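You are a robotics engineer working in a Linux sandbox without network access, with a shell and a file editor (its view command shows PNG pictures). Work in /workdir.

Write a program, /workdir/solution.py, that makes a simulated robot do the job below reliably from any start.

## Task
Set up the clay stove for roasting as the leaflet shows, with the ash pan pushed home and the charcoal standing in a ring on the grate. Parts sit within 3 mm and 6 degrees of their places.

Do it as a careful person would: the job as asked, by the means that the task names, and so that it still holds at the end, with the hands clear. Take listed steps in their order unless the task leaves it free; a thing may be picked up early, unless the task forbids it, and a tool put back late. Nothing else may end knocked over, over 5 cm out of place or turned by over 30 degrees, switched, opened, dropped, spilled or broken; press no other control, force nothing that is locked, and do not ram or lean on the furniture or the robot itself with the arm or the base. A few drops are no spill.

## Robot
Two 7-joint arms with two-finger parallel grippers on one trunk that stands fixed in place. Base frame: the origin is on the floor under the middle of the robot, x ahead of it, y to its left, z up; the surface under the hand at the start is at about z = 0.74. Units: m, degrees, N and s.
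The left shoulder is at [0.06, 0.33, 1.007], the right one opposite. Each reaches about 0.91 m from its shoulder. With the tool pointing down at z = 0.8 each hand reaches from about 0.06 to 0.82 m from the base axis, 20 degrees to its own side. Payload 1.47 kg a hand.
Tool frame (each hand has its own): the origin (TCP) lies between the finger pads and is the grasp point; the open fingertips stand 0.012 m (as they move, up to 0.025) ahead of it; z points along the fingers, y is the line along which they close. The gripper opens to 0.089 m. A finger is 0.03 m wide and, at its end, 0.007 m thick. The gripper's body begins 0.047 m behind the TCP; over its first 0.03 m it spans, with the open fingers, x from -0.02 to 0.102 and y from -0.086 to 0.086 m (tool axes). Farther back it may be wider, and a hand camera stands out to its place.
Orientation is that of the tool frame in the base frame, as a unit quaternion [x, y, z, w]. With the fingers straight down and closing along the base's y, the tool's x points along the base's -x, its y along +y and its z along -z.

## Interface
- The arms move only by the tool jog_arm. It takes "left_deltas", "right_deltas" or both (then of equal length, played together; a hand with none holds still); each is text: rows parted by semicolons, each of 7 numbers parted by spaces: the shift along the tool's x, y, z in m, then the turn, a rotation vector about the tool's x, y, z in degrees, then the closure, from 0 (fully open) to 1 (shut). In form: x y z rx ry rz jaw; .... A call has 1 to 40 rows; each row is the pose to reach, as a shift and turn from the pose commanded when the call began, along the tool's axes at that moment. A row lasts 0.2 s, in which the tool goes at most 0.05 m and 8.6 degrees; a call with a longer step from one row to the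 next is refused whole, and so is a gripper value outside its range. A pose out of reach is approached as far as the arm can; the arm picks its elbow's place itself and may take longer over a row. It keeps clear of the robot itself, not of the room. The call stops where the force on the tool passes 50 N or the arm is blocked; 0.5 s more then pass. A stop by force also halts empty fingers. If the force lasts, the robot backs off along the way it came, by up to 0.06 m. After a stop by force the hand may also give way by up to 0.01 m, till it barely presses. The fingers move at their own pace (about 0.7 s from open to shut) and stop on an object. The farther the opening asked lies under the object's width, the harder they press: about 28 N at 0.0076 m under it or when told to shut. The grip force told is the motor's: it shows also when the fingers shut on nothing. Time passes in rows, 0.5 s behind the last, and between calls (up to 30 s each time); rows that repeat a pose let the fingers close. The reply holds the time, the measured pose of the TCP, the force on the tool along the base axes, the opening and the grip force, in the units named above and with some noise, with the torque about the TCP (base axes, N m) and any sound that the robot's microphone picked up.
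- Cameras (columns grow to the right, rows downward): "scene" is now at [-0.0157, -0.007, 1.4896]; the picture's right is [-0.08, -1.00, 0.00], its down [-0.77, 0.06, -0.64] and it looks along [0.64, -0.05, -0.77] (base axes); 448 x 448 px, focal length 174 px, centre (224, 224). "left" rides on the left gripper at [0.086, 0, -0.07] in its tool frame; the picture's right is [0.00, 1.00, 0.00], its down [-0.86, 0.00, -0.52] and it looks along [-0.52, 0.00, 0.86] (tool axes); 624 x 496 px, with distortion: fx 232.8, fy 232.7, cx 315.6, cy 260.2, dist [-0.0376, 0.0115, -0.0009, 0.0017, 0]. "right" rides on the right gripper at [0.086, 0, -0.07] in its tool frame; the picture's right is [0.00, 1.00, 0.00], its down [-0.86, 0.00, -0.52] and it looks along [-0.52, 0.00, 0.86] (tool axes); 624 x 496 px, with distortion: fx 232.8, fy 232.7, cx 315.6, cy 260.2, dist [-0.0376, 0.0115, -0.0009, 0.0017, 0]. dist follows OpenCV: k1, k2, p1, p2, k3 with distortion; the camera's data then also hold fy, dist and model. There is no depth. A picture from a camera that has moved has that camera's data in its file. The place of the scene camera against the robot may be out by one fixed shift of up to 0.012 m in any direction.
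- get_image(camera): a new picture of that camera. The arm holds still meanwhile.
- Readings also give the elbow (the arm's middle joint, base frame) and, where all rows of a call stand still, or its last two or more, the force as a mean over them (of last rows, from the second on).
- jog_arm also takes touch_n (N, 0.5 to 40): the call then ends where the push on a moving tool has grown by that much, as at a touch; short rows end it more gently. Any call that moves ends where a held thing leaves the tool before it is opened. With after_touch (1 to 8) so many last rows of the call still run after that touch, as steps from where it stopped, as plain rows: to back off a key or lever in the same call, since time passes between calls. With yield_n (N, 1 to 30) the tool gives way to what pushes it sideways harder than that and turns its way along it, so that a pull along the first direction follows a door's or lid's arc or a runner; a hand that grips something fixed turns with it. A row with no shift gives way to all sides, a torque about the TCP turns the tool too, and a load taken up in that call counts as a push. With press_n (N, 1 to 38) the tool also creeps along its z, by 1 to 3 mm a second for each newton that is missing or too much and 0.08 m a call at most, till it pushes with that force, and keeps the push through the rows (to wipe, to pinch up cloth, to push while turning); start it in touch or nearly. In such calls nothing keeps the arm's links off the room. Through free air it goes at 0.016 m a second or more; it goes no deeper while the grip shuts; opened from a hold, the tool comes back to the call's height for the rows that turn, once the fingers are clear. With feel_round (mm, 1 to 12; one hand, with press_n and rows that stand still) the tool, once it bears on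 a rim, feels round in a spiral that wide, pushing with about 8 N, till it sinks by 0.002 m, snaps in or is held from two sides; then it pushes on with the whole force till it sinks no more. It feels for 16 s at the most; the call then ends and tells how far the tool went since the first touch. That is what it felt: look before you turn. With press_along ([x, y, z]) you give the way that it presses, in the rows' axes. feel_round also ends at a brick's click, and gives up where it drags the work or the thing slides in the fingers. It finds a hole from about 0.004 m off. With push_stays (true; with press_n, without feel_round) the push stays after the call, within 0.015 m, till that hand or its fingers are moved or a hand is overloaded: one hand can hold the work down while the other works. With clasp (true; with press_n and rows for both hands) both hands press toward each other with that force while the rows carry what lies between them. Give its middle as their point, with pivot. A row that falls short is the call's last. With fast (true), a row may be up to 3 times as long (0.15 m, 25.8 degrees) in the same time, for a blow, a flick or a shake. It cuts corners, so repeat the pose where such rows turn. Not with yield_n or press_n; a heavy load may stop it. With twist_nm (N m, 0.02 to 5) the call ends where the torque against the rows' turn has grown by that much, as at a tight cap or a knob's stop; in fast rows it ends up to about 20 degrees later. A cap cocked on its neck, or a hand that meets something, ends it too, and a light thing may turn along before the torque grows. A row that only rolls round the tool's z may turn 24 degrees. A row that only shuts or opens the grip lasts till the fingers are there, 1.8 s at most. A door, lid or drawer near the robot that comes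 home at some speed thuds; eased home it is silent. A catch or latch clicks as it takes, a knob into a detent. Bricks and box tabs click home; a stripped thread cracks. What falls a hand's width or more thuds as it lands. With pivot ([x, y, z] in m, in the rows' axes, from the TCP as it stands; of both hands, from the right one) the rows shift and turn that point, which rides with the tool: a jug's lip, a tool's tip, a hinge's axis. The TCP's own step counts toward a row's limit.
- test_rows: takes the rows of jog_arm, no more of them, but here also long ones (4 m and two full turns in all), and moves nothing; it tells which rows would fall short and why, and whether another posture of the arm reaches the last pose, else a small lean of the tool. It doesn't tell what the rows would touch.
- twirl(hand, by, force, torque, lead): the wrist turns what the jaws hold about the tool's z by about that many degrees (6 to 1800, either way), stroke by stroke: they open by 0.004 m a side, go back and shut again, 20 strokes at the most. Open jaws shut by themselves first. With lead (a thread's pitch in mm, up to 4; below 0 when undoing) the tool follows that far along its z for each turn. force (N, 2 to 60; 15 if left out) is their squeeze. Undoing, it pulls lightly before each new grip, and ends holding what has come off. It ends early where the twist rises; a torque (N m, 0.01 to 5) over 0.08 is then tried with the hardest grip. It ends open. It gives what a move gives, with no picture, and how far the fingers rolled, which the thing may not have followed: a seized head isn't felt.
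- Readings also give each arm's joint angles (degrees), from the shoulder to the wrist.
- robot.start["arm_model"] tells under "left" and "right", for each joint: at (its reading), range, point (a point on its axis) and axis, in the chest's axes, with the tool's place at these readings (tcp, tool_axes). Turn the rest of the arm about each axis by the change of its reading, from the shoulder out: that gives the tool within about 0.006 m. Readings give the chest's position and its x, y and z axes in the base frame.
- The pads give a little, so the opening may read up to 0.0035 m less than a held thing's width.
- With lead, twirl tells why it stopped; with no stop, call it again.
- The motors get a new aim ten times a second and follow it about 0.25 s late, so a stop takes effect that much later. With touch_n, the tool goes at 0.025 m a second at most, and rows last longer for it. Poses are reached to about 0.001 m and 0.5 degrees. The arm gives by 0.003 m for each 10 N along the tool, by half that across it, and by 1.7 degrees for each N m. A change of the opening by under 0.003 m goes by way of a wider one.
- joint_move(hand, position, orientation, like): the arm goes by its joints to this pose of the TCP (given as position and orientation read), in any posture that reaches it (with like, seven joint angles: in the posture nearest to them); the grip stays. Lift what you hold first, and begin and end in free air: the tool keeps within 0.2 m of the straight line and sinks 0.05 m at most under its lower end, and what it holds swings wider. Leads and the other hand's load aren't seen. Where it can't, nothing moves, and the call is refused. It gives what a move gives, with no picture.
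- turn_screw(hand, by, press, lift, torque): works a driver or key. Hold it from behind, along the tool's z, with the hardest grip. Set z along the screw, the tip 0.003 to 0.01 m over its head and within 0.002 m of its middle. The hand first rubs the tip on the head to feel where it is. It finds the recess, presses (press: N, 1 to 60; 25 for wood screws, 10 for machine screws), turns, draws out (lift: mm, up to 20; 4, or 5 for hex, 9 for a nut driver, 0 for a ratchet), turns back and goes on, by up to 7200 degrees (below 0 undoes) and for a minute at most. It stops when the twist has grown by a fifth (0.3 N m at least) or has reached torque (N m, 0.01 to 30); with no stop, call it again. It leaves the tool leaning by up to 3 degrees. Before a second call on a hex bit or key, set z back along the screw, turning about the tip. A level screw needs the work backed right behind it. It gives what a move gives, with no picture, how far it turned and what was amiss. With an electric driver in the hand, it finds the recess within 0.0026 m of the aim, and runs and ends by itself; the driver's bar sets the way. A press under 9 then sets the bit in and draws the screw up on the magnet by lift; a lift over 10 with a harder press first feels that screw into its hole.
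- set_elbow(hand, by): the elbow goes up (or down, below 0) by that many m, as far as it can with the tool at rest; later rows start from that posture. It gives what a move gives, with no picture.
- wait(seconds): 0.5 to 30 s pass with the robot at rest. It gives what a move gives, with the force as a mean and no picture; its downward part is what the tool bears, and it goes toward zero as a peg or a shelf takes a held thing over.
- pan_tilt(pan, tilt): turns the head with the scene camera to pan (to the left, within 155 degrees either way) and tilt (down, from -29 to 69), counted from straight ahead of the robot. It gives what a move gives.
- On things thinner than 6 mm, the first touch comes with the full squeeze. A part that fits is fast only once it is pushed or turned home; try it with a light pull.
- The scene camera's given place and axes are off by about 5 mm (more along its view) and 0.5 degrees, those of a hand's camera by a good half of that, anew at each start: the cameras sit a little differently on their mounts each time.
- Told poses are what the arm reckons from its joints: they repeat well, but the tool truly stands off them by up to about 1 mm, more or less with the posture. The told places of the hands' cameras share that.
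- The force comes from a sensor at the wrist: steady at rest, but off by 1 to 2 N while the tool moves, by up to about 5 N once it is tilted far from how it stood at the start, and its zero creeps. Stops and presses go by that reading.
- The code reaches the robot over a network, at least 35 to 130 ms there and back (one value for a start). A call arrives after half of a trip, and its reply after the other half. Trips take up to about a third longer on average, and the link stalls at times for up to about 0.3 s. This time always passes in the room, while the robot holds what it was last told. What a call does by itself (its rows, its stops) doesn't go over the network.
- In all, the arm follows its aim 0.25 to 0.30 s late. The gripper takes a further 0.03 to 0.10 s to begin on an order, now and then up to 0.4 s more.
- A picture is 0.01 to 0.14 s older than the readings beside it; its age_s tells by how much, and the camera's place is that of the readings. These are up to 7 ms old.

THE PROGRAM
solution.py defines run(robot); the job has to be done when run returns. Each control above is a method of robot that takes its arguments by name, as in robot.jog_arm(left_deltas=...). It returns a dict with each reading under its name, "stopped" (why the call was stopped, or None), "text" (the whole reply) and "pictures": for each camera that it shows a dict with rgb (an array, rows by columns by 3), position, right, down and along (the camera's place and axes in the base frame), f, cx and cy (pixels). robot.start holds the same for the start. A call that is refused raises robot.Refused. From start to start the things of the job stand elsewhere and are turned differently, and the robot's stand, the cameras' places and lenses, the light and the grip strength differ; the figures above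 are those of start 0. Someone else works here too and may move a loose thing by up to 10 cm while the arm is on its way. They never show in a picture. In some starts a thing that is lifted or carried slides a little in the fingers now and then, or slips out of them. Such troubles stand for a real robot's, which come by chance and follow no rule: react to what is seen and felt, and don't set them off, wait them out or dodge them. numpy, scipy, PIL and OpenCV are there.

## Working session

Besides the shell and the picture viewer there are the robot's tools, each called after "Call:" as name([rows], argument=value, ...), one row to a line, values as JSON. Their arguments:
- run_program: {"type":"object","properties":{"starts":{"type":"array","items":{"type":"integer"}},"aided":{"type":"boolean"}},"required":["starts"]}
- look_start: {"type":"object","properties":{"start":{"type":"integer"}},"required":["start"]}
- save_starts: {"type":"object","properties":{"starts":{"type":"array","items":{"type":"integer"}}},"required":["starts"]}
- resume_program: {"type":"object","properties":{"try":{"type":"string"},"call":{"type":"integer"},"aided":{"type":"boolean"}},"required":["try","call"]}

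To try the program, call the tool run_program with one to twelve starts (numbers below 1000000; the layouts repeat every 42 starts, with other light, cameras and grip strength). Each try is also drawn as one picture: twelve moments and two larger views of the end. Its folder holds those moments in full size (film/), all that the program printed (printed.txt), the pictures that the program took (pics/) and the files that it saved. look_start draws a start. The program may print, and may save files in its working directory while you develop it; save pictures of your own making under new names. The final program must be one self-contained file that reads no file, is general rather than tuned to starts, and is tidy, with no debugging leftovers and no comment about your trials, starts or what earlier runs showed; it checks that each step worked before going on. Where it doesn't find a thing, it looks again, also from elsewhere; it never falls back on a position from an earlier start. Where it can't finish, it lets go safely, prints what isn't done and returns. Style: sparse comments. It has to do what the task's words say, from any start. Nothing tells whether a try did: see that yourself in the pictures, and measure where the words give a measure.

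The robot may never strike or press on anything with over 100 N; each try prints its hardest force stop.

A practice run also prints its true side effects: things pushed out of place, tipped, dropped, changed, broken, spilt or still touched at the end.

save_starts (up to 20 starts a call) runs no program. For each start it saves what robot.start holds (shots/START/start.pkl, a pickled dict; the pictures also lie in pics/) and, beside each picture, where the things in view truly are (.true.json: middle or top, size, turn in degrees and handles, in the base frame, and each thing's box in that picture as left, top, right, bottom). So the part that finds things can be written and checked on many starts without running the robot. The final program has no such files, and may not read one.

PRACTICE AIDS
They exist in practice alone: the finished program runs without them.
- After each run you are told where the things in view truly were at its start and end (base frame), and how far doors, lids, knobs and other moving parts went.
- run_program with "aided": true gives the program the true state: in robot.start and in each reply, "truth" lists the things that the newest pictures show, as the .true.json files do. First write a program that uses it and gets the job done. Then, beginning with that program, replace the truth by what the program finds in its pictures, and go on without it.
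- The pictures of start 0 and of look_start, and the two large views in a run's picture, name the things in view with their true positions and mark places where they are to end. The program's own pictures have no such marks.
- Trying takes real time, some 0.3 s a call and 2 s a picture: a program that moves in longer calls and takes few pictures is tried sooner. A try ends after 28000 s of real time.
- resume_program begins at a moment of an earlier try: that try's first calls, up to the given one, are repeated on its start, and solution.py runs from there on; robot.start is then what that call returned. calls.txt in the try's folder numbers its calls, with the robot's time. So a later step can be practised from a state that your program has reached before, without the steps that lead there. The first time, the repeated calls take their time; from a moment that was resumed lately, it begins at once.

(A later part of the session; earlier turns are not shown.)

```bash
cd /workdir && wc -l src/*.py && cat src/s4_survey.py
```

```text
  155 src/s0_head.py
  168 src/s1_arm.py
  199 src/s2_view.py
  190 src/s3_things.py
  224 src/s4_survey.py
  488 src/s5_plan.py
  370 src/s6_job.py
 1794 total


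# ---------------------------------------------------------------- finding the things

LOOSE = (0.006, 0.006, 0, 0, 0, 0.2)
SNUG = (0.002, 0.002, 0, 0, 0, 0.1)
TABLE_REACH = (0.42, 0.61)


def floor_at(place, trays):
    inside = any(np.all(np.abs(carried(inverse(tray.pose), np.r_[place[:2], 0])[:2]) < TRAY_OUTLINE[2]) for tray in trays)
    return TRAY_FLOOR if inside else TABLE


class Survey:
    """What several pictures agree on, laid out on a grid over the table."""

    STEP = 0.003
    GRID = np.stack(np.meshgrid(np.arange(0.1, 1.1, STEP), np.arange(-0.9, 0.9, STEP), indexing='ij'), -1)

    def __init__(self, views):
        self.views, self.trays = views, []
        self.screens, self.fields, self.masks = [], {}, {view: view.free for view in views}

    def hide(self, thing):
        self.screens.append(thing)
        self.fields.clear()
        self.masks = {view: mask & (1 - view.cover(thing.solids())) for view, mask in self.masks.items()}

    def gather(self, z, reading):
        """The mean, over the pictures that see it, of a reading for each grid point at height z."""
        points = np.dstack([self.GRID, np.full(self.GRID.shape[:2], z)]).astype(np.float32)
        total, weights = 0, 0.3
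        for view in self.views:
            pixels = view.project(points)
            seen = cv2.erode(view.read(self.masks[view], pixels, False), np.ones((3, 3), np.uint8))
            weight = seen * np.minimum(1, 0.4 ** 3 / (np.sum((points - view.eye) ** 2, -1) + 1e-6) ** 1.5)
            total, weights = total + weight * reading(view, pixels), weights + weight
        return total / weights

    def clay(self, z):
        def reading(view, pixels):
            colours = view.read(view.colours, pixels)
            return np.clip((colours[..., 1] / (colours[..., 0] + 15) - 0.2) / 0.25, 0, 1)
        return self.gather(z, reading).astype(np.float32)

    def soot(self, z):
        def reading(view, pixels):
            light = cv2.GaussianBlur(view.colours[..., 0], (0, 0), 1.5)
            around = cv2.morphologyEx(light, cv2.MORPH_CLOSE, np.ones((51, 51), np.uint8))
            return view.read(np.clip((0.75 - light / (around + 5)) / 0.3, 0, 1), pixels)
        return self.gather(z, reading).astype(np.float32)

    def field(self, z):
        """Edges at height z, as complex numbers of twice their normal's angle."""
        def reading(view, pixels):
            light = view.read(np.log(cv2.GaussianBlur(view.colours[..., 0], (0, 0), 0.8) + 10), pixels)
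            slope = cv2.Sobel(light, -1, 0, 1) + 1j * cv2.Sobel(light, -1, 1, 0)
            return slope ** 2 / (np.abs(slope) ** 2 + 0.1)
        if z not in self.fields:
            self.fields[z] = ndimage.gaussian_filter(self.gather(z, reading), 0.8).astype(np.complex64)
        return self.fields[z]

    def cell(self, places):
        index = np.round((np.asarray(places)[..., :2] - self.GRID[0, 0]) / self.STEP).astype(int)
        return index[..., 0] * self.GRID.shape[1] + index[..., 1]

    def support(self, edges, z, places, yaws):
        """How well level edges at height z are borne out, for each yaw and place."""
        lengths = np.linalg.norm(edges[:, 3:5] - edges[:, :2], axis=1)
        marks = np.linspace(0, lengths.sum(), 61)[1:] - lengths.sum() / 120
        which = np.searchsorted(np.cumsum(lengths), marks)
        along = (edges[which, 3:5] - edges[which, :2]) @ (1, 1j) / lengths[which]
        points = edges[which, 3:5] @ (1, 1j) - along * (np.cumsum(lengths)[which] - marks)
        field, cells, scores = self.field(z).ravel(), self.cell(places), []
        for turn in np.exp(1j * np.radians(yaws)):
            steps = self.cell(self.GRID[0, 0] + np.c_[(points * turn).real, (points * turn).imag])
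            scores.append((field.take(cells[:, None] + steps, mode='clip') @ -np.conj(along * turn) ** 2).real / len(steps))
        return np.array(scores)

    def spots(self, layer, inner, outer, count):
        """Where a layer is high between the radii of inner and low between those of outer."""
        reach = np.arange(-round(outer[1] / self.STEP), round(outer[1] / self.STEP) + 1) * self.STEP
        radius = np.hypot(*np.meshgrid(reach, reach))
        plus, minus = ((radius >= low) & (radius <= high) for low, high in (inner, outer))
        score = cv2.filter2D(layer, -1, plus / plus.sum() - minus / minus.sum())
        peaks = (score == ndimage.maximum_filter(score, 2 * round(inner[1] / self.STEP) + 3)) & (score > 0.15)
        if len(self.trays) == 2:
            middle = (self.trays[0].place + self.trays[1].place) / 2
            peaks &= np.all(np.abs(self.GRID - middle[:2]) < TABLE_REACH, -1)
        return self.GRID[peaks][np.argsort(-score[peaks])[:count]]

    def nearest(self, place, count=4):
        """The pictures that show a place best."""
        around = place + at_height(polygon(0.02, 6), 0)
        merits = [view.read(self.masks[view], view.project(around)[None], False).mean() / np.linalg.norm(view.eye - place)
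                  for view in self.views]
        return [self.views[k] for k in np.argsort(merits)[::-1][:count] if merits[k] > 0]

    def peaks(self, edges, z, yaws, count, gap, beyond=0.0):
        """The best places and yaws for level edges, at least gap apart."""
        places = self.GRID[::2, ::2].reshape(-1, 2)
        places = places[places[:, 0] > beyond]
        scores = self.support(edges, z, places, yaws)
        best, found = scores.max(0), []
        for _ in range(count):
            k = best.argmax()
            found.append((places[k], yaws[scores[:, k].argmax()]))
            best[np.linalg.norm(places - places[k], axis=1) < gap] = -1
        return found

    def settle(self, kind, poses, leeway, reaches, **options):
        """The best fit among some guesses, with its share."""
        fits = [(Thing(kind, pose), 0.0) for pose in poses[:1]]
        for pose in poses:
            thing = Thing(kind, pose)
            views = self.nearest(thing.middle(), 4 if kind in (BRIQUETTE, REST) else 6)
            if views:
                fits.append(refit(thing, views, leeway, reaches, self.screens, **options))
        return max(fits, key=lambda fitted: fitted[1], default=(None, 0.0))

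    def stove(self, yaw=0.0, pins=PINS):
        """The stove, its bare pins nearest to where they would be at this yaw."""
        guesses = [upright((*place, TABLE)) for place in self.spots(self.clay(TABLE + 0.15), (0.08, 0.097), (0.105, 0.125), 3)]
        stove, share = self.settle(STOVE, guesses, (0.01, 0.01, 0, 0, 0, 0), (10, 5, 3), edges=lambda eye: stove_edges(eye, []))
        if share < 0.4:
            return None
        track = stove.place + at_height(polygon(0.0875, 360, yaw - 60), 0.152)
        total, weights = 0, 0.1
        for view in self.nearest(stove.place + 0.15 * UP, 6):
            pixels = view.project(track)[None]
            colours, seen = view.read(view.colours, pixels)[0], view.read(view.free, pixels, False)[0]
            red = colours[:, 1] / (colours[:, 0] + 15)
            total, weights = total + (ndimage.median_filter(red, 21, mode='wrap') - red) * seen, weights + seen
        dips = ndimage.gaussian_filter1d(total / weights, 1.5, mode='wrap')
        if len(pins):
            yaw += sum(np.roll(dips, -round(bearing(pin)))[:120] for pin in pins).argmax() - 60
        return self.settle(STOVE, [upright(stove.place, yaw)], (0.003, 0.003, 0, 0, 0, 0.03), (3, 2),
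                           edges=lambda eye: stove_edges(eye, pins))[0]

    def leaflet(self, last_seen):
        left, right = BOARD[0], BOARD[1]
        foot = lines([left, left, right], [right, left + (0, 0.07, 0), right + (0, 0.07, 0)], UP, EITHER)
        peaks = self.peaks(foot, TABLE + 0.003, np.arange(-130, -49, 2.5), 20, 0.025, beyond=0.45)
        guesses = [upright((*place, TABLE), yaw) for place, yaw in peaks] + last_seen
        leaflet, share = self.settle(LEAFLET, guesses, (0.02, 0.02, 0, 0, 0, 0.03), (14, 7, 3))
        return leaflet if share > 0.4 else None

    def find_trays(self):
        guesses = self.peaks(tray_edges(None), TRAY_RIM - 0.002, np.arange(0, 180, 3), 2, 0.24)
        fits = [self.settle(TRAY, [upright((*place, TABLE), yaw)], (0.005, 0.005, 0, 0, 0, 0.03), (5, 3)) for place, yaw in guesses]
        self.trays = [tray for tray, share in fits if share > 0.2]
        return self.trays

    def standing(self, place, yaw=0.0):
        return upright((*place[:2], floor_at(place, self.trays)), yaw)

    def grate(self):
        guesses = [self.standing(place) for place in self.spots(self.clay(TRAY_RIM + 0.002), (0, 0.06), (0.07, 0.085), 3)]
        grate, share = self.settle(GRATE, guesses, (0.01, 0.01, 0, 0, 0, 0), (8, 4), edges=lambda eye: grate_edges(eye)[:-len(GRATE_HOLES)])
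        if share < 0.4:
            return None, 0.0
        return self.settle(GRATE, [self.standing(grate.place, yaw) for yaw in range(0, 60, 6)], SNUG, (2.5, 2))

    def grill(self):
        guesses = self.peaks(grill_edges(None), TRAY_FLOOR + 0.003, np.arange(0, 180, 6), 12, 0.008)
        return self.settle(GRILL, [self.standing(place, yaw) for place, yaw in guesses], LOOSE, (4, 2.5, 2))

    def likeness(self, thing):
        """How well a small thing fits each picture by itself, as the cameras disagree by millimetres."""
        shares = [refit(thing, [view], SNUG, (3, 2), self.screens)[1] for view in self.nearest(thing.middle())]
        return sum(shares) / max(1.25, np.count_nonzero(shares))

    def pan_resting(self, attitude):
        handle, body = (carried(attitude, solid) for solid in PAN.solids[::-1])
        handle, low, high = handle.mean(0), body.min(0), body.max(0)
        top = loop(rectangle(low[0], high[0], low[1], high[1]) - handle[:2], 0, EITHER)
        guesses, yaws = [], np.arange(0, 360, 4)
        for place in self.spots(self.clay(TRAY_FLOOR + handle[2]), (0, 0.009), (0.021, 0.03), 10):
            yaw = yaws[self.support(top, TRAY_FLOOR + high[2] - 0.003, place[None], yaws).argmax()]
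            middle = place - carried(upright((0, 0, 0), yaw), handle)[:2]
            guesses.append(upright((*middle, max(floor_at(part, self.trays) for part in (middle, place))), yaw) @ attitude)
        thing = self.settle(PAN, guesses, LOOSE, (5, 3, 2))[0]
        return thing, self.likeness(thing) if thing else 0.0

    def pan(self):
        """The ash pan, whichever way up it is."""
        fits = [self.pan_resting(PAN_ON_TABLE[0])]
        if fits[0][1] < 0.6:
            fits += map(self.pan_resting, PAN_ON_TABLE[1:] + [halfway(PAN)])
        return max(fits, key=lambda fitted: fitted[1])

    def pieces(self, kind):
        """Briquettes or pot rests, standing or lying, with the best fits first."""
        if kind is BRIQUETTE:
            places = self.spots(self.soot(TABLE + 0.024), (0, 0.014), (0.034, 0.045), 16)
        else:
            places = self.spots(self.clay(TABLE + 0.015), (0, 0.009), (0.021, 0.03), 10)
        fits = []
        for place in places:
            guesses = [self.standing(place, yaw) for yaw in np.arange(0, kind.period, 20)]
            thing = self.settle(kind, guesses, LOOSE, (6, 3, 2))[0]
            share = self.likeness(thing)
            if kind is REST and (turned := hole_down(thing, self.views, self.masks.values())) is not thing:
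                thing, share = turned, max(share, self.likeness(turned))
            if share < 0.85:
                guesses = [self.standing(place, yaw) @ halfway(kind) for yaw in range(0, 360 if kind is REST else 180, 30)]
                other = self.settle(kind, guesses, LOOSE, (6, 3, 2))[0]
                if self.likeness(other) > share + 0.05:
                    thing = hole_down(other, self.views, self.masks.values()) if kind is REST else other
                    share = self.likeness(other)
            fits.append((thing, share))
        return sorted(fits, key=lambda fitted: -fitted[1])


def facing_door(stove, view):
    """The stove turned by the thirds that put the pan's rails where a view from above shows them, or None."""
    across, along = np.meshgrid(np.arange(-0.046, 0.0461, 0.001), np.arange(-0.032, 0.0321, 0.002))
    floor = np.dstack([across, along, np.full_like(across, 0.017)])
    poses, marks = [stove.pose @ upright((0, 0, 0), turn) for turn in (0, 120, 240)], []
    for pose in poses:
        profile = np.log(view.read(view.colours, view.project(carried(pose, floor)))[..., 0] + 8).mean(0)
        marks.append(np.abs(ndimage.gaussian_filter1d(profile, 1.2, order=2))[np.abs(np.abs(across[0]) - 0.0335) < 0.007].mean())
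    return Thing(STOVE, poses[np.argmax(marks)]) if max(marks) > 1.8 * np.median(marks) else None
```

```bash
cd /workdir && cat tools/data.py && ls runs | tail -40
```

```text
import pickle, glob, numpy as np, cv2, os
from scipy.spatial.transform import Rotation
def module(*extra):
    import types, sys
    m=types.ModuleType('sol'); sys.modules['sol']=m
    for f in sorted(glob.glob('/workdir/src/s*.py')): exec(compile(open(f).read(),f,'exec'),m.__dict__)
    return m
def views(m,path,mounts=None):
    D=pickle.load(open(path,'rb')); out=[]
    for e in D['log']:
        p=dict(e['pic']); p['rgb']=cv2.imdecode(p['rgb'],1); h=e['hand']; r=e['read']
        tool=m.frame(r[h+'_position'],Rotation.from_quat(r[h+'_orientation']).as_matrix())
        v=m.View(p,tool,r[h+'_width'],np.eye(4) if mounts is None else mounts[h]); v.hand=h; v.tag=e['tag']; v.truth=e['truth']; v.reading=r
        out.append(v)
    return out
def alltruth(V):
    T={}
    for v in V:
        for t in v.truth or []:
            if 'foot_top_z' not in t: continue
            if not any(k[0]==t['name'] and np.linalg.norm(np.array(k[1])-t['centre'])<0.004 for k in T): T[(t['name'],tuple(t['centre']))]=t
    return list(T.values())
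def draw(m,v,items,scale=2,crop=None,gamma=0.7):
    im=cv2.resize((255*(v.rgb/255.)**gamma).astype(np.uint8),None,fx=scale,fy=scale,interpolation=cv2.INTER_CUBIC)
    for edges,pose,col in items:
        pts,px,n,c=m.spread(v,edges,pose,2.0)
        for p in px:
            q=(p+.5)*scale-.5
            if abs(q).max()<5000: cv2.circle(im,(int(q[0]*8),int(q[1]*8)),6,col,-1,cv2.LINE_AA,3)
    if crop is not None:
        x,y,r=crop; x=int(x*scale); y=int(y*scale); r=int(r*scale)
        im=cv2.getRectSubPix(im,(2*r,2*r),(x,y))
    return im[::-1,::-1]
def save(f,ims,cols=3):
    ims=[np.ascontiguousarray(i) for i in ims]
    while len(ims)%cols: ims.append(np.zeros_like(ims[0]))
    cv2.imwrite('/workdir/v/'+f,np.vstack([np.hstack(ims[i:i+cols]) for i in range(0,len(ims),cols)])[:,:,::-1])

def calibrated(m,path):
    V=views(m,path)
    N=np.mean([m.inverse(v.tool)@v.told for v in V],0); N=m.frame(N[:3,3],Rotation.from_matrix(N[:3,:3]).as_matrix())
    for v in V: v.tool=v.told@m.inverse(N)
    for h in('left','right'):
        mount,sh=m.calibrate([v for v in V if v.hand==h and v.width>.08 and v.tag in('start','V1','V3','V4','park')][:5])
        for v in V:
            if v.hand==h: v.remount(mount)
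    return V
def oldviews(m,pattern,hand=None):
    """single-picture pickles of the early experiments; width is guessed"""
    out=[]
    for f in sorted(glob.glob(pattern)):
        r=pickle.load(open(f,'rb')); h,p=list(r['pictures'].items())[0]
        if h=='scene': continue
        v=m.View(p,np.eye(4),0.0887,np.eye(4)); N=m.frame((0.0862,0,-0.069),np.array([[0,1,0],[-.8557,0,-.5175],[-.5175,0,.8557]]).T)
        v.tool=v.told@m.inverse(N); v.hand=h; v.tag=os.path.basename(f)[5:-4]; v.truth=r.get('truth'); out.append(v)
    return out
def tpose(m,t): return m.upright([*t['centre'][:2],t['foot_top_z'][0]],t['yaw'])
def ortho(m,v,T,z,w,h,res):
    gx,gy=np.meshgrid((np.arange(w)-w/2+.5)*res,-(np.arange(h)-h/2+.5)*res)
    return v.read(v.rgb,v.project(m.carried(T,np.dstack([gx,gy,np.full_like(gx,z)]))))
def quick(m,k,tags=('start','V1','V2','V3','S0','V4','park')):
    f=f'/workdir/runs/010_start{k}/log.pkl'
    V=views(m,f,pickle.load(open('/workdir/dev/mounts.pkl','rb'))[f]); T=alltruth(V)
    return [v for v in V if v.tag in tags],T
STARTS=(44,46,47,50,55,57,60,66,68,75,80,83)

def logged(m,run):
    """views of a recorded run with the mounts that it found"""
    path=glob.glob(f'/workdir/runs/{run}*/log.pkl')[0] if not os.path.exists(run) else run
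    L=pickle.load(open(path,'rb')); V=[]
    for i,e in enumerate(L['views']):
        p=dict(e['pic']); p['rgb']=cv2.imdecode(p['rgb'],1)
        v=m.View(p,e['tool'],e['width'],L['mounts'][e['hand']]); v.hand=e['hand']; v.tag=e['tag']; v.truth=e['truth']; v.index=i; V.append(v)
    return L,V
def kindof(m,name): return {k.name:k for k in (m.STOVE,m.PAN,m.GRATE,m.BRIQUETTE,m.REST,m.GRILL,m.TRAY,m.LEAFLET)}[name]
021_start28
021_start29
021_start60
021_start7
022_start13
022_start17
022_start24
022_start30
022_start31
022_start33
022_start35
022_start36
022_start38
022_start39
022_start52
022_start59
023_start33
024_start33
025_start2
025_start24
025_start27
025_start32
025_start41
025_start8
026_start14
026_start2
026_start24
026_start27
026_start32
026_start36
027_start103
027_start105
027_start111
027_start125
027_start2
027_start30
027_start36
027_start37
027_start94
027_start98
```

```bash
cd /workdir && cat src/s6_job.py
```

```text
# ---------------------------------------------------------------- the job

CAMERA = np.array([0.086, 0.0, -0.07])
PARKING = ((0.28, 0.58, 1.15), -90, 0)
ROUNDS = ([((0.42, 0.15, 1.15), 150, -20), ((0.74, 0.06, 1.16), 158, -25), ((0.74, 0.40, 1.16), 180, -25), PARKING],
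          [((0.45, 0.48, 1.17), -90, -10), ((0.48, 0.12, 1.14), 90, -10), ((0.82, 0.20, 1.16), 170, -30), PARKING],
          [((0.30, 0.05, 1.13), 130, -25), ((0.60, -0.05, 1.16), 145, -25), ((0.65, 0.55, 1.15), -160, -25), PARKING])
DOOR_TRIES = [(0, up) for up in (0, 4, 8, 12, 16, -2.5)] + [(way * side, up) for side, up in ((2.5, 0), (2.5, 6), (4.5, 1)) for way in (1, -1)]
SEEN_SEATED = {PAN: handle_edges, BRIQUETTE: briquette_top, REST: rest_top}
GOOD_ENOUGH = (0.62, 0.74, 0.86, 0.92, math.inf)


def lookout(arm, eye, yaw, pitch):
    """The tool's pose for a camera place that is given for the left arm."""
    return tool_pose(np.multiply(eye, (1, arm.side, 1)), arm.side * yaw, pitch) @ frame(-CAMERA)


def holding(arm, grip):
    return max(0.0012, grip.width - 0.007) < arm.width < grip.width + 0.007


def misfit(thing, seat_pose):
    """How far a part is from its seat, as a share of what is allowed."""
    turn = 0 if thing.kind is REST else wrap(thing.yaw - yaw_of(seat_pose), thing.kind.period)
    return max(apart(thing.place, seat_pose[:3, 3]) / 0.003, abs(turn) / 6)


def best_fit(thing, turns, view, leeway, reaches, edges):
    """The best of the fits that begin at these turns."""
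    fits = [refit(Thing(thing.kind, thing.pose @ upright((0, 0, 0), turn)), [view], leeway, reaches, edges=edges) for turn in turns]
    return max(fits, key=lambda fitted: fitted[1])


def in_hand(thing, view):
    """A held thing where the picture shows it, as it may have slid down between the fingers."""
    best, most = thing, 0.35
    for slide in (0, 0.005, 0.01, 0.015):
        guess = Thing(thing.kind, shifted(thing.pose, -slide * UP))
        fitted, share = refit(guess, [view], (0.0003, 0.0003, 0.003, 0, 0, 0.03 if thing.kind is GRATE else 0), (8, 4, 2))
        if share > most:
            best, most = fitted, share + (0.15 if thing.kind is REST else 0.05)
    return best


class Job:
    def __init__(self, robot):
        self.robot = robot
        self.arms = [Arm(robot, name) for name in ('left', 'right')]
        self.world = World(self.arms)
        self.tried, self.misfits, self.rejections = set(), {}, Counter()
        self.stove_seen_by = None
        self.setbacks = 0

    def park(self, arm):
        pose = lookout(arm, *PARKING)
        if not np.allclose(arm.pose, pose):
            arm.rise()
            arm.travel(pose)

    def use(self, arm):
        for other in self.arms:
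            if other is not arm:
                self.park(other)
        arm.rise()

    def overlook(self, arm, place):
        """A picture from straight above a place."""
        self.use(arm)
        arm.grip(FULL_WIDTH)
        poses = [tool_pose((*place[:2], TRAVEL + 0.1), yaw, -25) @ frame(-CAMERA) for yaw in range(0, 360, 15)]
        arm.travel(min(poses, key=lambda pose: strain(arm, pose) - pose[:3, 1] @ arm.pose[:3, 1]))
        return arm.look()

    def survey(self):
        """Finds everything anew, looking from further places while something is missing."""
        world = self.world
        views = {arm: [] if arm.seats else [arm.look(self.robot.start['pictures'][arm.name])] for arm in self.arms}
        for count, lookouts in enumerate(ROUNDS):
            for arm in self.arms:
                self.use(arm)
                arm.grip(FULL_WIDTH)
                for place in lookouts:
                    arm.travel(lookout(arm, *place))
                    views[arm].append(arm.look())
                if not arm.calibrated:
                    arm.mount, arm.calibrated = calibrate(views[arm])[0], True
                    for view in views[arm]:
                        view.remount(arm.mount)
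            if count < min(self.setbacks // 2, len(ROUNDS) - 1):
                continue
            survey = Survey([view for arm in self.arms for view in views[arm]])
            if not self.find_stove(survey):
                continue
            survey.hide(world.stove)
            leaflet = survey.leaflet([thing.pose for thing in world.fixtures if thing.kind is LEAFLET])
            if leaflet:
                survey.hide(leaflet)
            world.fixtures = survey.find_trays() + ([leaflet] if leaflet else [])
            if self.find_parts(survey, 0.7 - 0.08 * count) and leaflet:
                return
        if world.stove is None:
            raise Trouble('the stove was not found')

    def find_stove(self, survey):
        world = self.world
        stove = survey.stove(world.stove.yaw if world.stove else 0, world.bare_pins())
        if stove is None:
            return False
        for arm in sorted(self.arms, key=lambda arm: apart(arm.shoulder, stove.place)):
            if world.stove:
                break
            view = self.overlook(arm, stove.place)
            world.stove = facing_door(refit(stove, [view], SNUG, (4, 2))[0], view)
            stove, self.stove_seen_by = world.stove or stove, arm
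        else:
            if world.stove is None:
                return False
        world.stove = stove
        return True

    def find_parts(self, survey, least):
        """Lists the parts that are not seated yet, and tells whether none is missing."""
        world = self.world
        world.loose = []
        if self.tried:
            self.inspect(min(self.arms, key=lambda arm: apart(arm.shoulder, world.stove.place)))
        wanted = Counter(seat.kind for seat in world.vacant()) - Counter(thing.kind for thing in world.loose)
        for kind, find in ((PAN, survey.pan), (GRATE, survey.grate), (GRILL, survey.grill)):
            thing, share = find() if wanted[kind] else (None, 0)
            if share > least - 0.22:
                world.loose.append(thing)
        for kind in (REST, BRIQUETTE):
            for thing, share in survey.pieces(kind) if wanted[kind] else ():
                taken = np.vstack([other.bulks() for other in world.things() if other.kind not in (TRAY, GRILL)])
                if wanted[kind] and share > least and beside(thing.middle()[None, :2] @ (1, 1j), taken).min() > 0.003:
                    world.loose.append(world.foot_first(thing))
                    wanted[kind] -= 1
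        return len(world.loose) == len(world.vacant())

    def see_stove(self, arm, view, screens=()):
        world = self.world
        pins = world.bare_pins()
        screens = [*screens, *(world.sitting(seat) for seat in world.seated if seat.kind in (REST, GRILL))]
        screens = [Thing(GRILL_METAL, screen.pose) if screen.kind is GRILL else screen for screen in screens]
        stove, share = refit(world.stove, [view], (0.003, 0.003, 0, 0, 0, 0.02 if pins else 0), (8, 4, 2), screens,
                             lambda eye: stove_edges(eye, pins))
        if share < 0.4:
            raise Trouble('the stove is not where it was')
        world.stove, self.stove_seen_by = stove, arm

    def inspect(self, arm, newest=None):
        """Looks into the stove and notes which of the uppermost parts sit well, and which have to be set again."""
        world = self.world
        tried = [seat for seat in SEATS if seat in self.tried]
        kind = tried[-1].kind
        view = self.overlook(arm, carried(world.stove.pose, np.array([0, -0.08 if kind is PAN else 0, 0])))
        self.see_stove(arm, view)
        seats = [seat for seat in tried if seat.kind in ((BRIQUETTE, REST) if kind is REST else (kind,))]
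        world.loose = [thing for thing in world.loose if world.seat_under(thing) not in seats]
        for seat in seats:
            sitting = world.sitting(seat)
            leeway = (0.004, 0.004, 0, 0, 0, 0 if seat.kind in (PAN, REST) else 0.15)
            turns = (0, 4, -4, 8, -8) if kind is GRILL else (0,)
            thing, share = best_fit(sitting, turns, view, leeway, (6, 3, 2), SEEN_SEATED.get(seat.kind))
            present = share > (0.3 if seat in world.seated else 0.65)
            passed = seat in world.seated and seat is not newest
            allowed = max(0.92 * passed, GOOD_ENOUGH[min(4, self.rejections[seat])])
            self.misfits[seat] = misfit(thing, sitting.pose)
            world.seated.discard(seat)
            if present and self.misfits[seat] < allowed:
                world.seated.add(seat)
            elif present:
                world.loose.append(thing)
                self.rejections[seat] += 1

    def take(self, move):
        """Grips a thing where a close look shows it and returns it, or None if it turns out to be the other way up."""
        arm, grip, thing = move.arm, move.grip, move.thing
        self.use(arm)
        arm.grip(opening_for(grip, thing))
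        arm.descend(thing.pose @ grip.pose, HOVER, TABLE + 0.2)
        view = arm.look()
        if thing.kind is STOVE:
            self.see_stove(arm, view)
            thing = self.world.stove
        else:
            inside = thing.place[2] > TRAY_RIM + 0.03 or self.world.in_door(thing)
            turns = (0,) if thing.lying else {BRIQUETTE: (0, 20, -20), GRILL: (0, 4, -4)}.get(thing.kind, (0,))
            leeway = (0.004, 0.004, 0.002 * thing.lying, 0, 0, 0 if thing.kind is REST and not thing.lying else 0.1)
            thing, share = best_fit(thing, turns, view, leeway, (12, 6, 3, 2), SEEN_SEATED.get(thing.kind) if inside else None)
            if share < 0.45:
                raise Trouble(f'the {thing.kind.name} is not where it was')
            if thing.kind is REST and not inside and hole_down(thing, [view], [view.free]) is not thing:
                self.world.listed(move.thing).pose = thing.pose @ end_over_end(REST)
                return None
        target = thing.pose @ grip.pose
        if arm.probe(4, shifted(target, (HOVER - 0.005) * UP), target) and arm.pose[2, 3] > target[2, 3] + 0.004:
            raise Trouble(f'the fingers met something over the {thing.kind.name}')
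        arm.grip(0)
        if not holding(arm, grip):
            raise Trouble(f'the fingers missed the {thing.kind.name}')
        return thing

    def drag(self, move):
        arm, world = move.arm, self.world
        stove = self.take(move)
        end = blend(stove.pose, move.goal, 1.07)
        count = math.ceil(max(apart(stove.place, end[:3, 3]) / 0.008, abs(wrap(yaw_of(end) - stove.yaw)) / 3))
        try:
            arm.follow([blend(stove.pose, end, step / count) @ move.grip.pose for step in range(1, count + 1)])
        finally:
            world.stove = Thing(STOVE, upright((*move.goal[:2, 3], TABLE), yaw_of(arm.pose @ inverse(move.grip.pose))))
        arm.grip(move.grip.width + SPARE)
        if not self.find_stove(Survey([self.overlook(arm, move.goal[:3, 3])])):
            raise Trouble('the stove is not where it was dragged to')
        self.stove_seen_by = arm
        world.failures.clear()

    def set_down(self, move, held):
        """Carries the held thing over its goal, takes a last look and lowers it."""
        arm, seat, goal, world = move.arm, move.seat, move.goal, self.world
        kind = move.thing.kind
        arm.descend(goal @ move.grip.pose, hover_over(kind, goal, seat), TABLE + 0.24)
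        if not holding(arm, move.grip):
            raise Trouble(f'the {kind.name} slipped out')
        if seat:
            view = arm.look()
            thing = in_hand(Thing(kind, view.tool @ held), view)
            local = inverse(world.stove.pose) @ goal
            self.see_stove(arm, view, [thing])
            goal, held = world.stove.pose @ local, inverse(view.tool) @ thing.pose
        self.lower(move, goal @ inverse(held))

    def lower(self, move, target):
        """Feels the way down to the tool's target and lets go once the held thing stands there."""
        arm, kind = move.arm, move.thing.kind
        above = shifted(target, max(0.003, arm.pose[2, 3] - target[2, 3] - 0.005) * UP)
        touched = arm.probe(3, above, shifted(target, -0.012 * UP))
        if touched and arm.pose[2, 3] > target[2, 3] + 0.0025:
            touched = arm.probe(5, shifted(target, -0.012 * UP))
        on_pin = move.seat and kind is REST
        if on_pin and touched and arm.pose[2, 3] > target[2, 3] + 0.0025:
            arm.feel_home()
        if not touched or arm.pose[2, 3] > target[2, 3] + (0.0035 if on_pin else 0.012):
            raise Trouble(f'the {kind.name} did not come down on its place')
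        arm.grip(move.grip.width + PLAY)
        arm.rise()

    def push_in(self, move, held, inside):
        """Feeds the held pan's nose through the door, levels the pan on the sill and pushes it to its stop."""
        arm, grip = move.arm, move.grip
        home = self.world.sitting(move.seat).pose
        if not inside:
            entry = home @ PAN_ENTRY @ inverse(held)
            arm.descend(entry, HOVER, TABLE + 0.24)
            if not holding(arm, grip) or (arm.probe(4, entry) and arm.pose[2, 3] > entry[2, 3] + 0.016):
                raise Trouble('the ash pan did not get to the door')

        def depth():
            return (inverse(home) @ arm.pose @ held)[1, 3]

        for goal, enough in ((-0.1, -0.104), (0.008, -0.004 if inside else -0.008)):
            for side, up in DOOR_TRIES:
                stations = [home @ frame((side / 1000, y, up / 1000)) @ PAN_LIFT @ inverse(held) for y in (depth(), max(depth(), goal))]
                arm.probe(4, *stations)
                if depth() > enough:
                    break
                arm.slide(shifted(arm.pose, -0.008 * home[:3, 1]))
            else:
                arm.slide(shifted(arm.pose, (PAN_ENTRY[1, 3] - depth()) * home[:3, 1]))
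                raise Trouble('the ash pan did not go in')
            arm.slide(home @ frame((side / 1000, depth() - 0.003, 0)) @ inverse(held))
            lag = (arm.pose - arm.measured)[:3, 3] @ home[:3, 0]
            arm.slide(shifted(arm.pose, PAN_LIFT[:3, 3] if goal < 0 else lag * home[:3, 0]))
        arm.probe(3, shifted(arm.pose, 0.007 * home[:3, 1]))
        arm.grip(grip.width + PLAY)
        arm.slide(arm.pose @ frame((0, 0, -0.03)))

    def carry(self, move):
        arm, world, kind = move.arm, self.world, move.thing.kind
        inside = world.in_door(move.thing) or (move.seat is not None and move.seat is world.seat_under(move.thing))
        if move.seat and kind in (PAN, GRATE, GRILL) and self.stove_seen_by is not arm and (kind is PAN or not inside):
            local = inverse(world.stove.pose) @ move.goal
            self.see_stove(arm, self.overlook(arm, world.stove.place))
            move = move._replace(goal=world.stove.pose @ local)
        thing = self.take(move)
        if thing is None:
            return
        held = inverse(arm.pose) @ thing.pose
        if world.leans(move.thing) and not thing.lying and arm.heft() > 2.5:
            world.wedged.append(thing.place)
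            raise Trouble(f'the {kind.name} is stuck fast')
        if move.seat:
            self.tried.add(move.seat)
        try:
            if not inside:
                arm.rise(hover_over(kind, thing.pose, None))
            if not holding(arm, move.grip):
                raise Trouble(f'the {kind.name} slipped out')
            if kind is PAN and move.seat:
                self.push_in(move, held, inside)
            elif inside:
                held[1, 3] = 0  # the fingers have centred it
                arm.slide(shifted(arm.pose, 0.003 * UP))
                self.lower(move, thing.pose @ inverse(move.thing.pose) @ move.goal @ inverse(held))
            else:
                self.set_down(move, held)
        except Trouble:
            if arm.opening == 0 and holding(arm, move.grip) and not inside:
                arm.rise()
                self.set_down(move._replace(goal=thing.pose, seat=None), held)
            raise
        world.loose.remove(world.listed(move.thing))
        if move.seat:
            world.seated.add(move.seat)
            self.inspect(arm, move.seat)
        else:
            world.loose.append(Thing(kind, move.goal))

    def let_go(self):
        for arm in self.arms:
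            if arm.opening == 0:
                if arm.width > 0.002:
                    arm.probe(3, shifted(arm.pose, (TABLE + 0.025 - arm.pose[2, 3]) * UP))
                arm.grip(min(FULL_WIDTH, arm.width + SPARE))
            arm.rise()

    def work(self):
        world, fresh, known = self.world, False, False
        for _ in range(45):
            move = None
            try:
                if not known:
                    self.let_go()
                    self.survey()
                    fresh = known = True
                if not world.vacant():
                    return
                move = world.next_move()
                if move is None and fresh:
                    return
                if move is None:
                    raise Trouble(f'there is no way on with the {world.vacant()[0].kind.name}')
                fresh = False
                (self.drag if move.thing.kind is STOVE else self.carry)(move)
                self.setbacks = 0
            except Trouble as trouble:
                print(f'Looking again, as {trouble}.')
                known = False
                self.setbacks += 1
                if move:
                    world.failures[move.arm, move.grip] += 0.7 * self.setbacks
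                    world.mishaps.append(move.thing.place)
                if self.setbacks > 5:
                    return


def run(robot):
    job = Job(robot)
    job.work()
    try:
        job.let_go()
        for arm in job.arms:
            job.park(arm)
    except Trouble as trouble:
        print(f'The hands could not be parked: {trouble}.')
    missing = Counter(seat.kind.name for seat in SEATS if seat not in job.world.seated or job.misfits.get(seat, 0) > 1)
    print('Not in place: ' + ', '.join(f'{count} {name}' for name, count in missing.items()) if missing else 'The stove is set up.')
```

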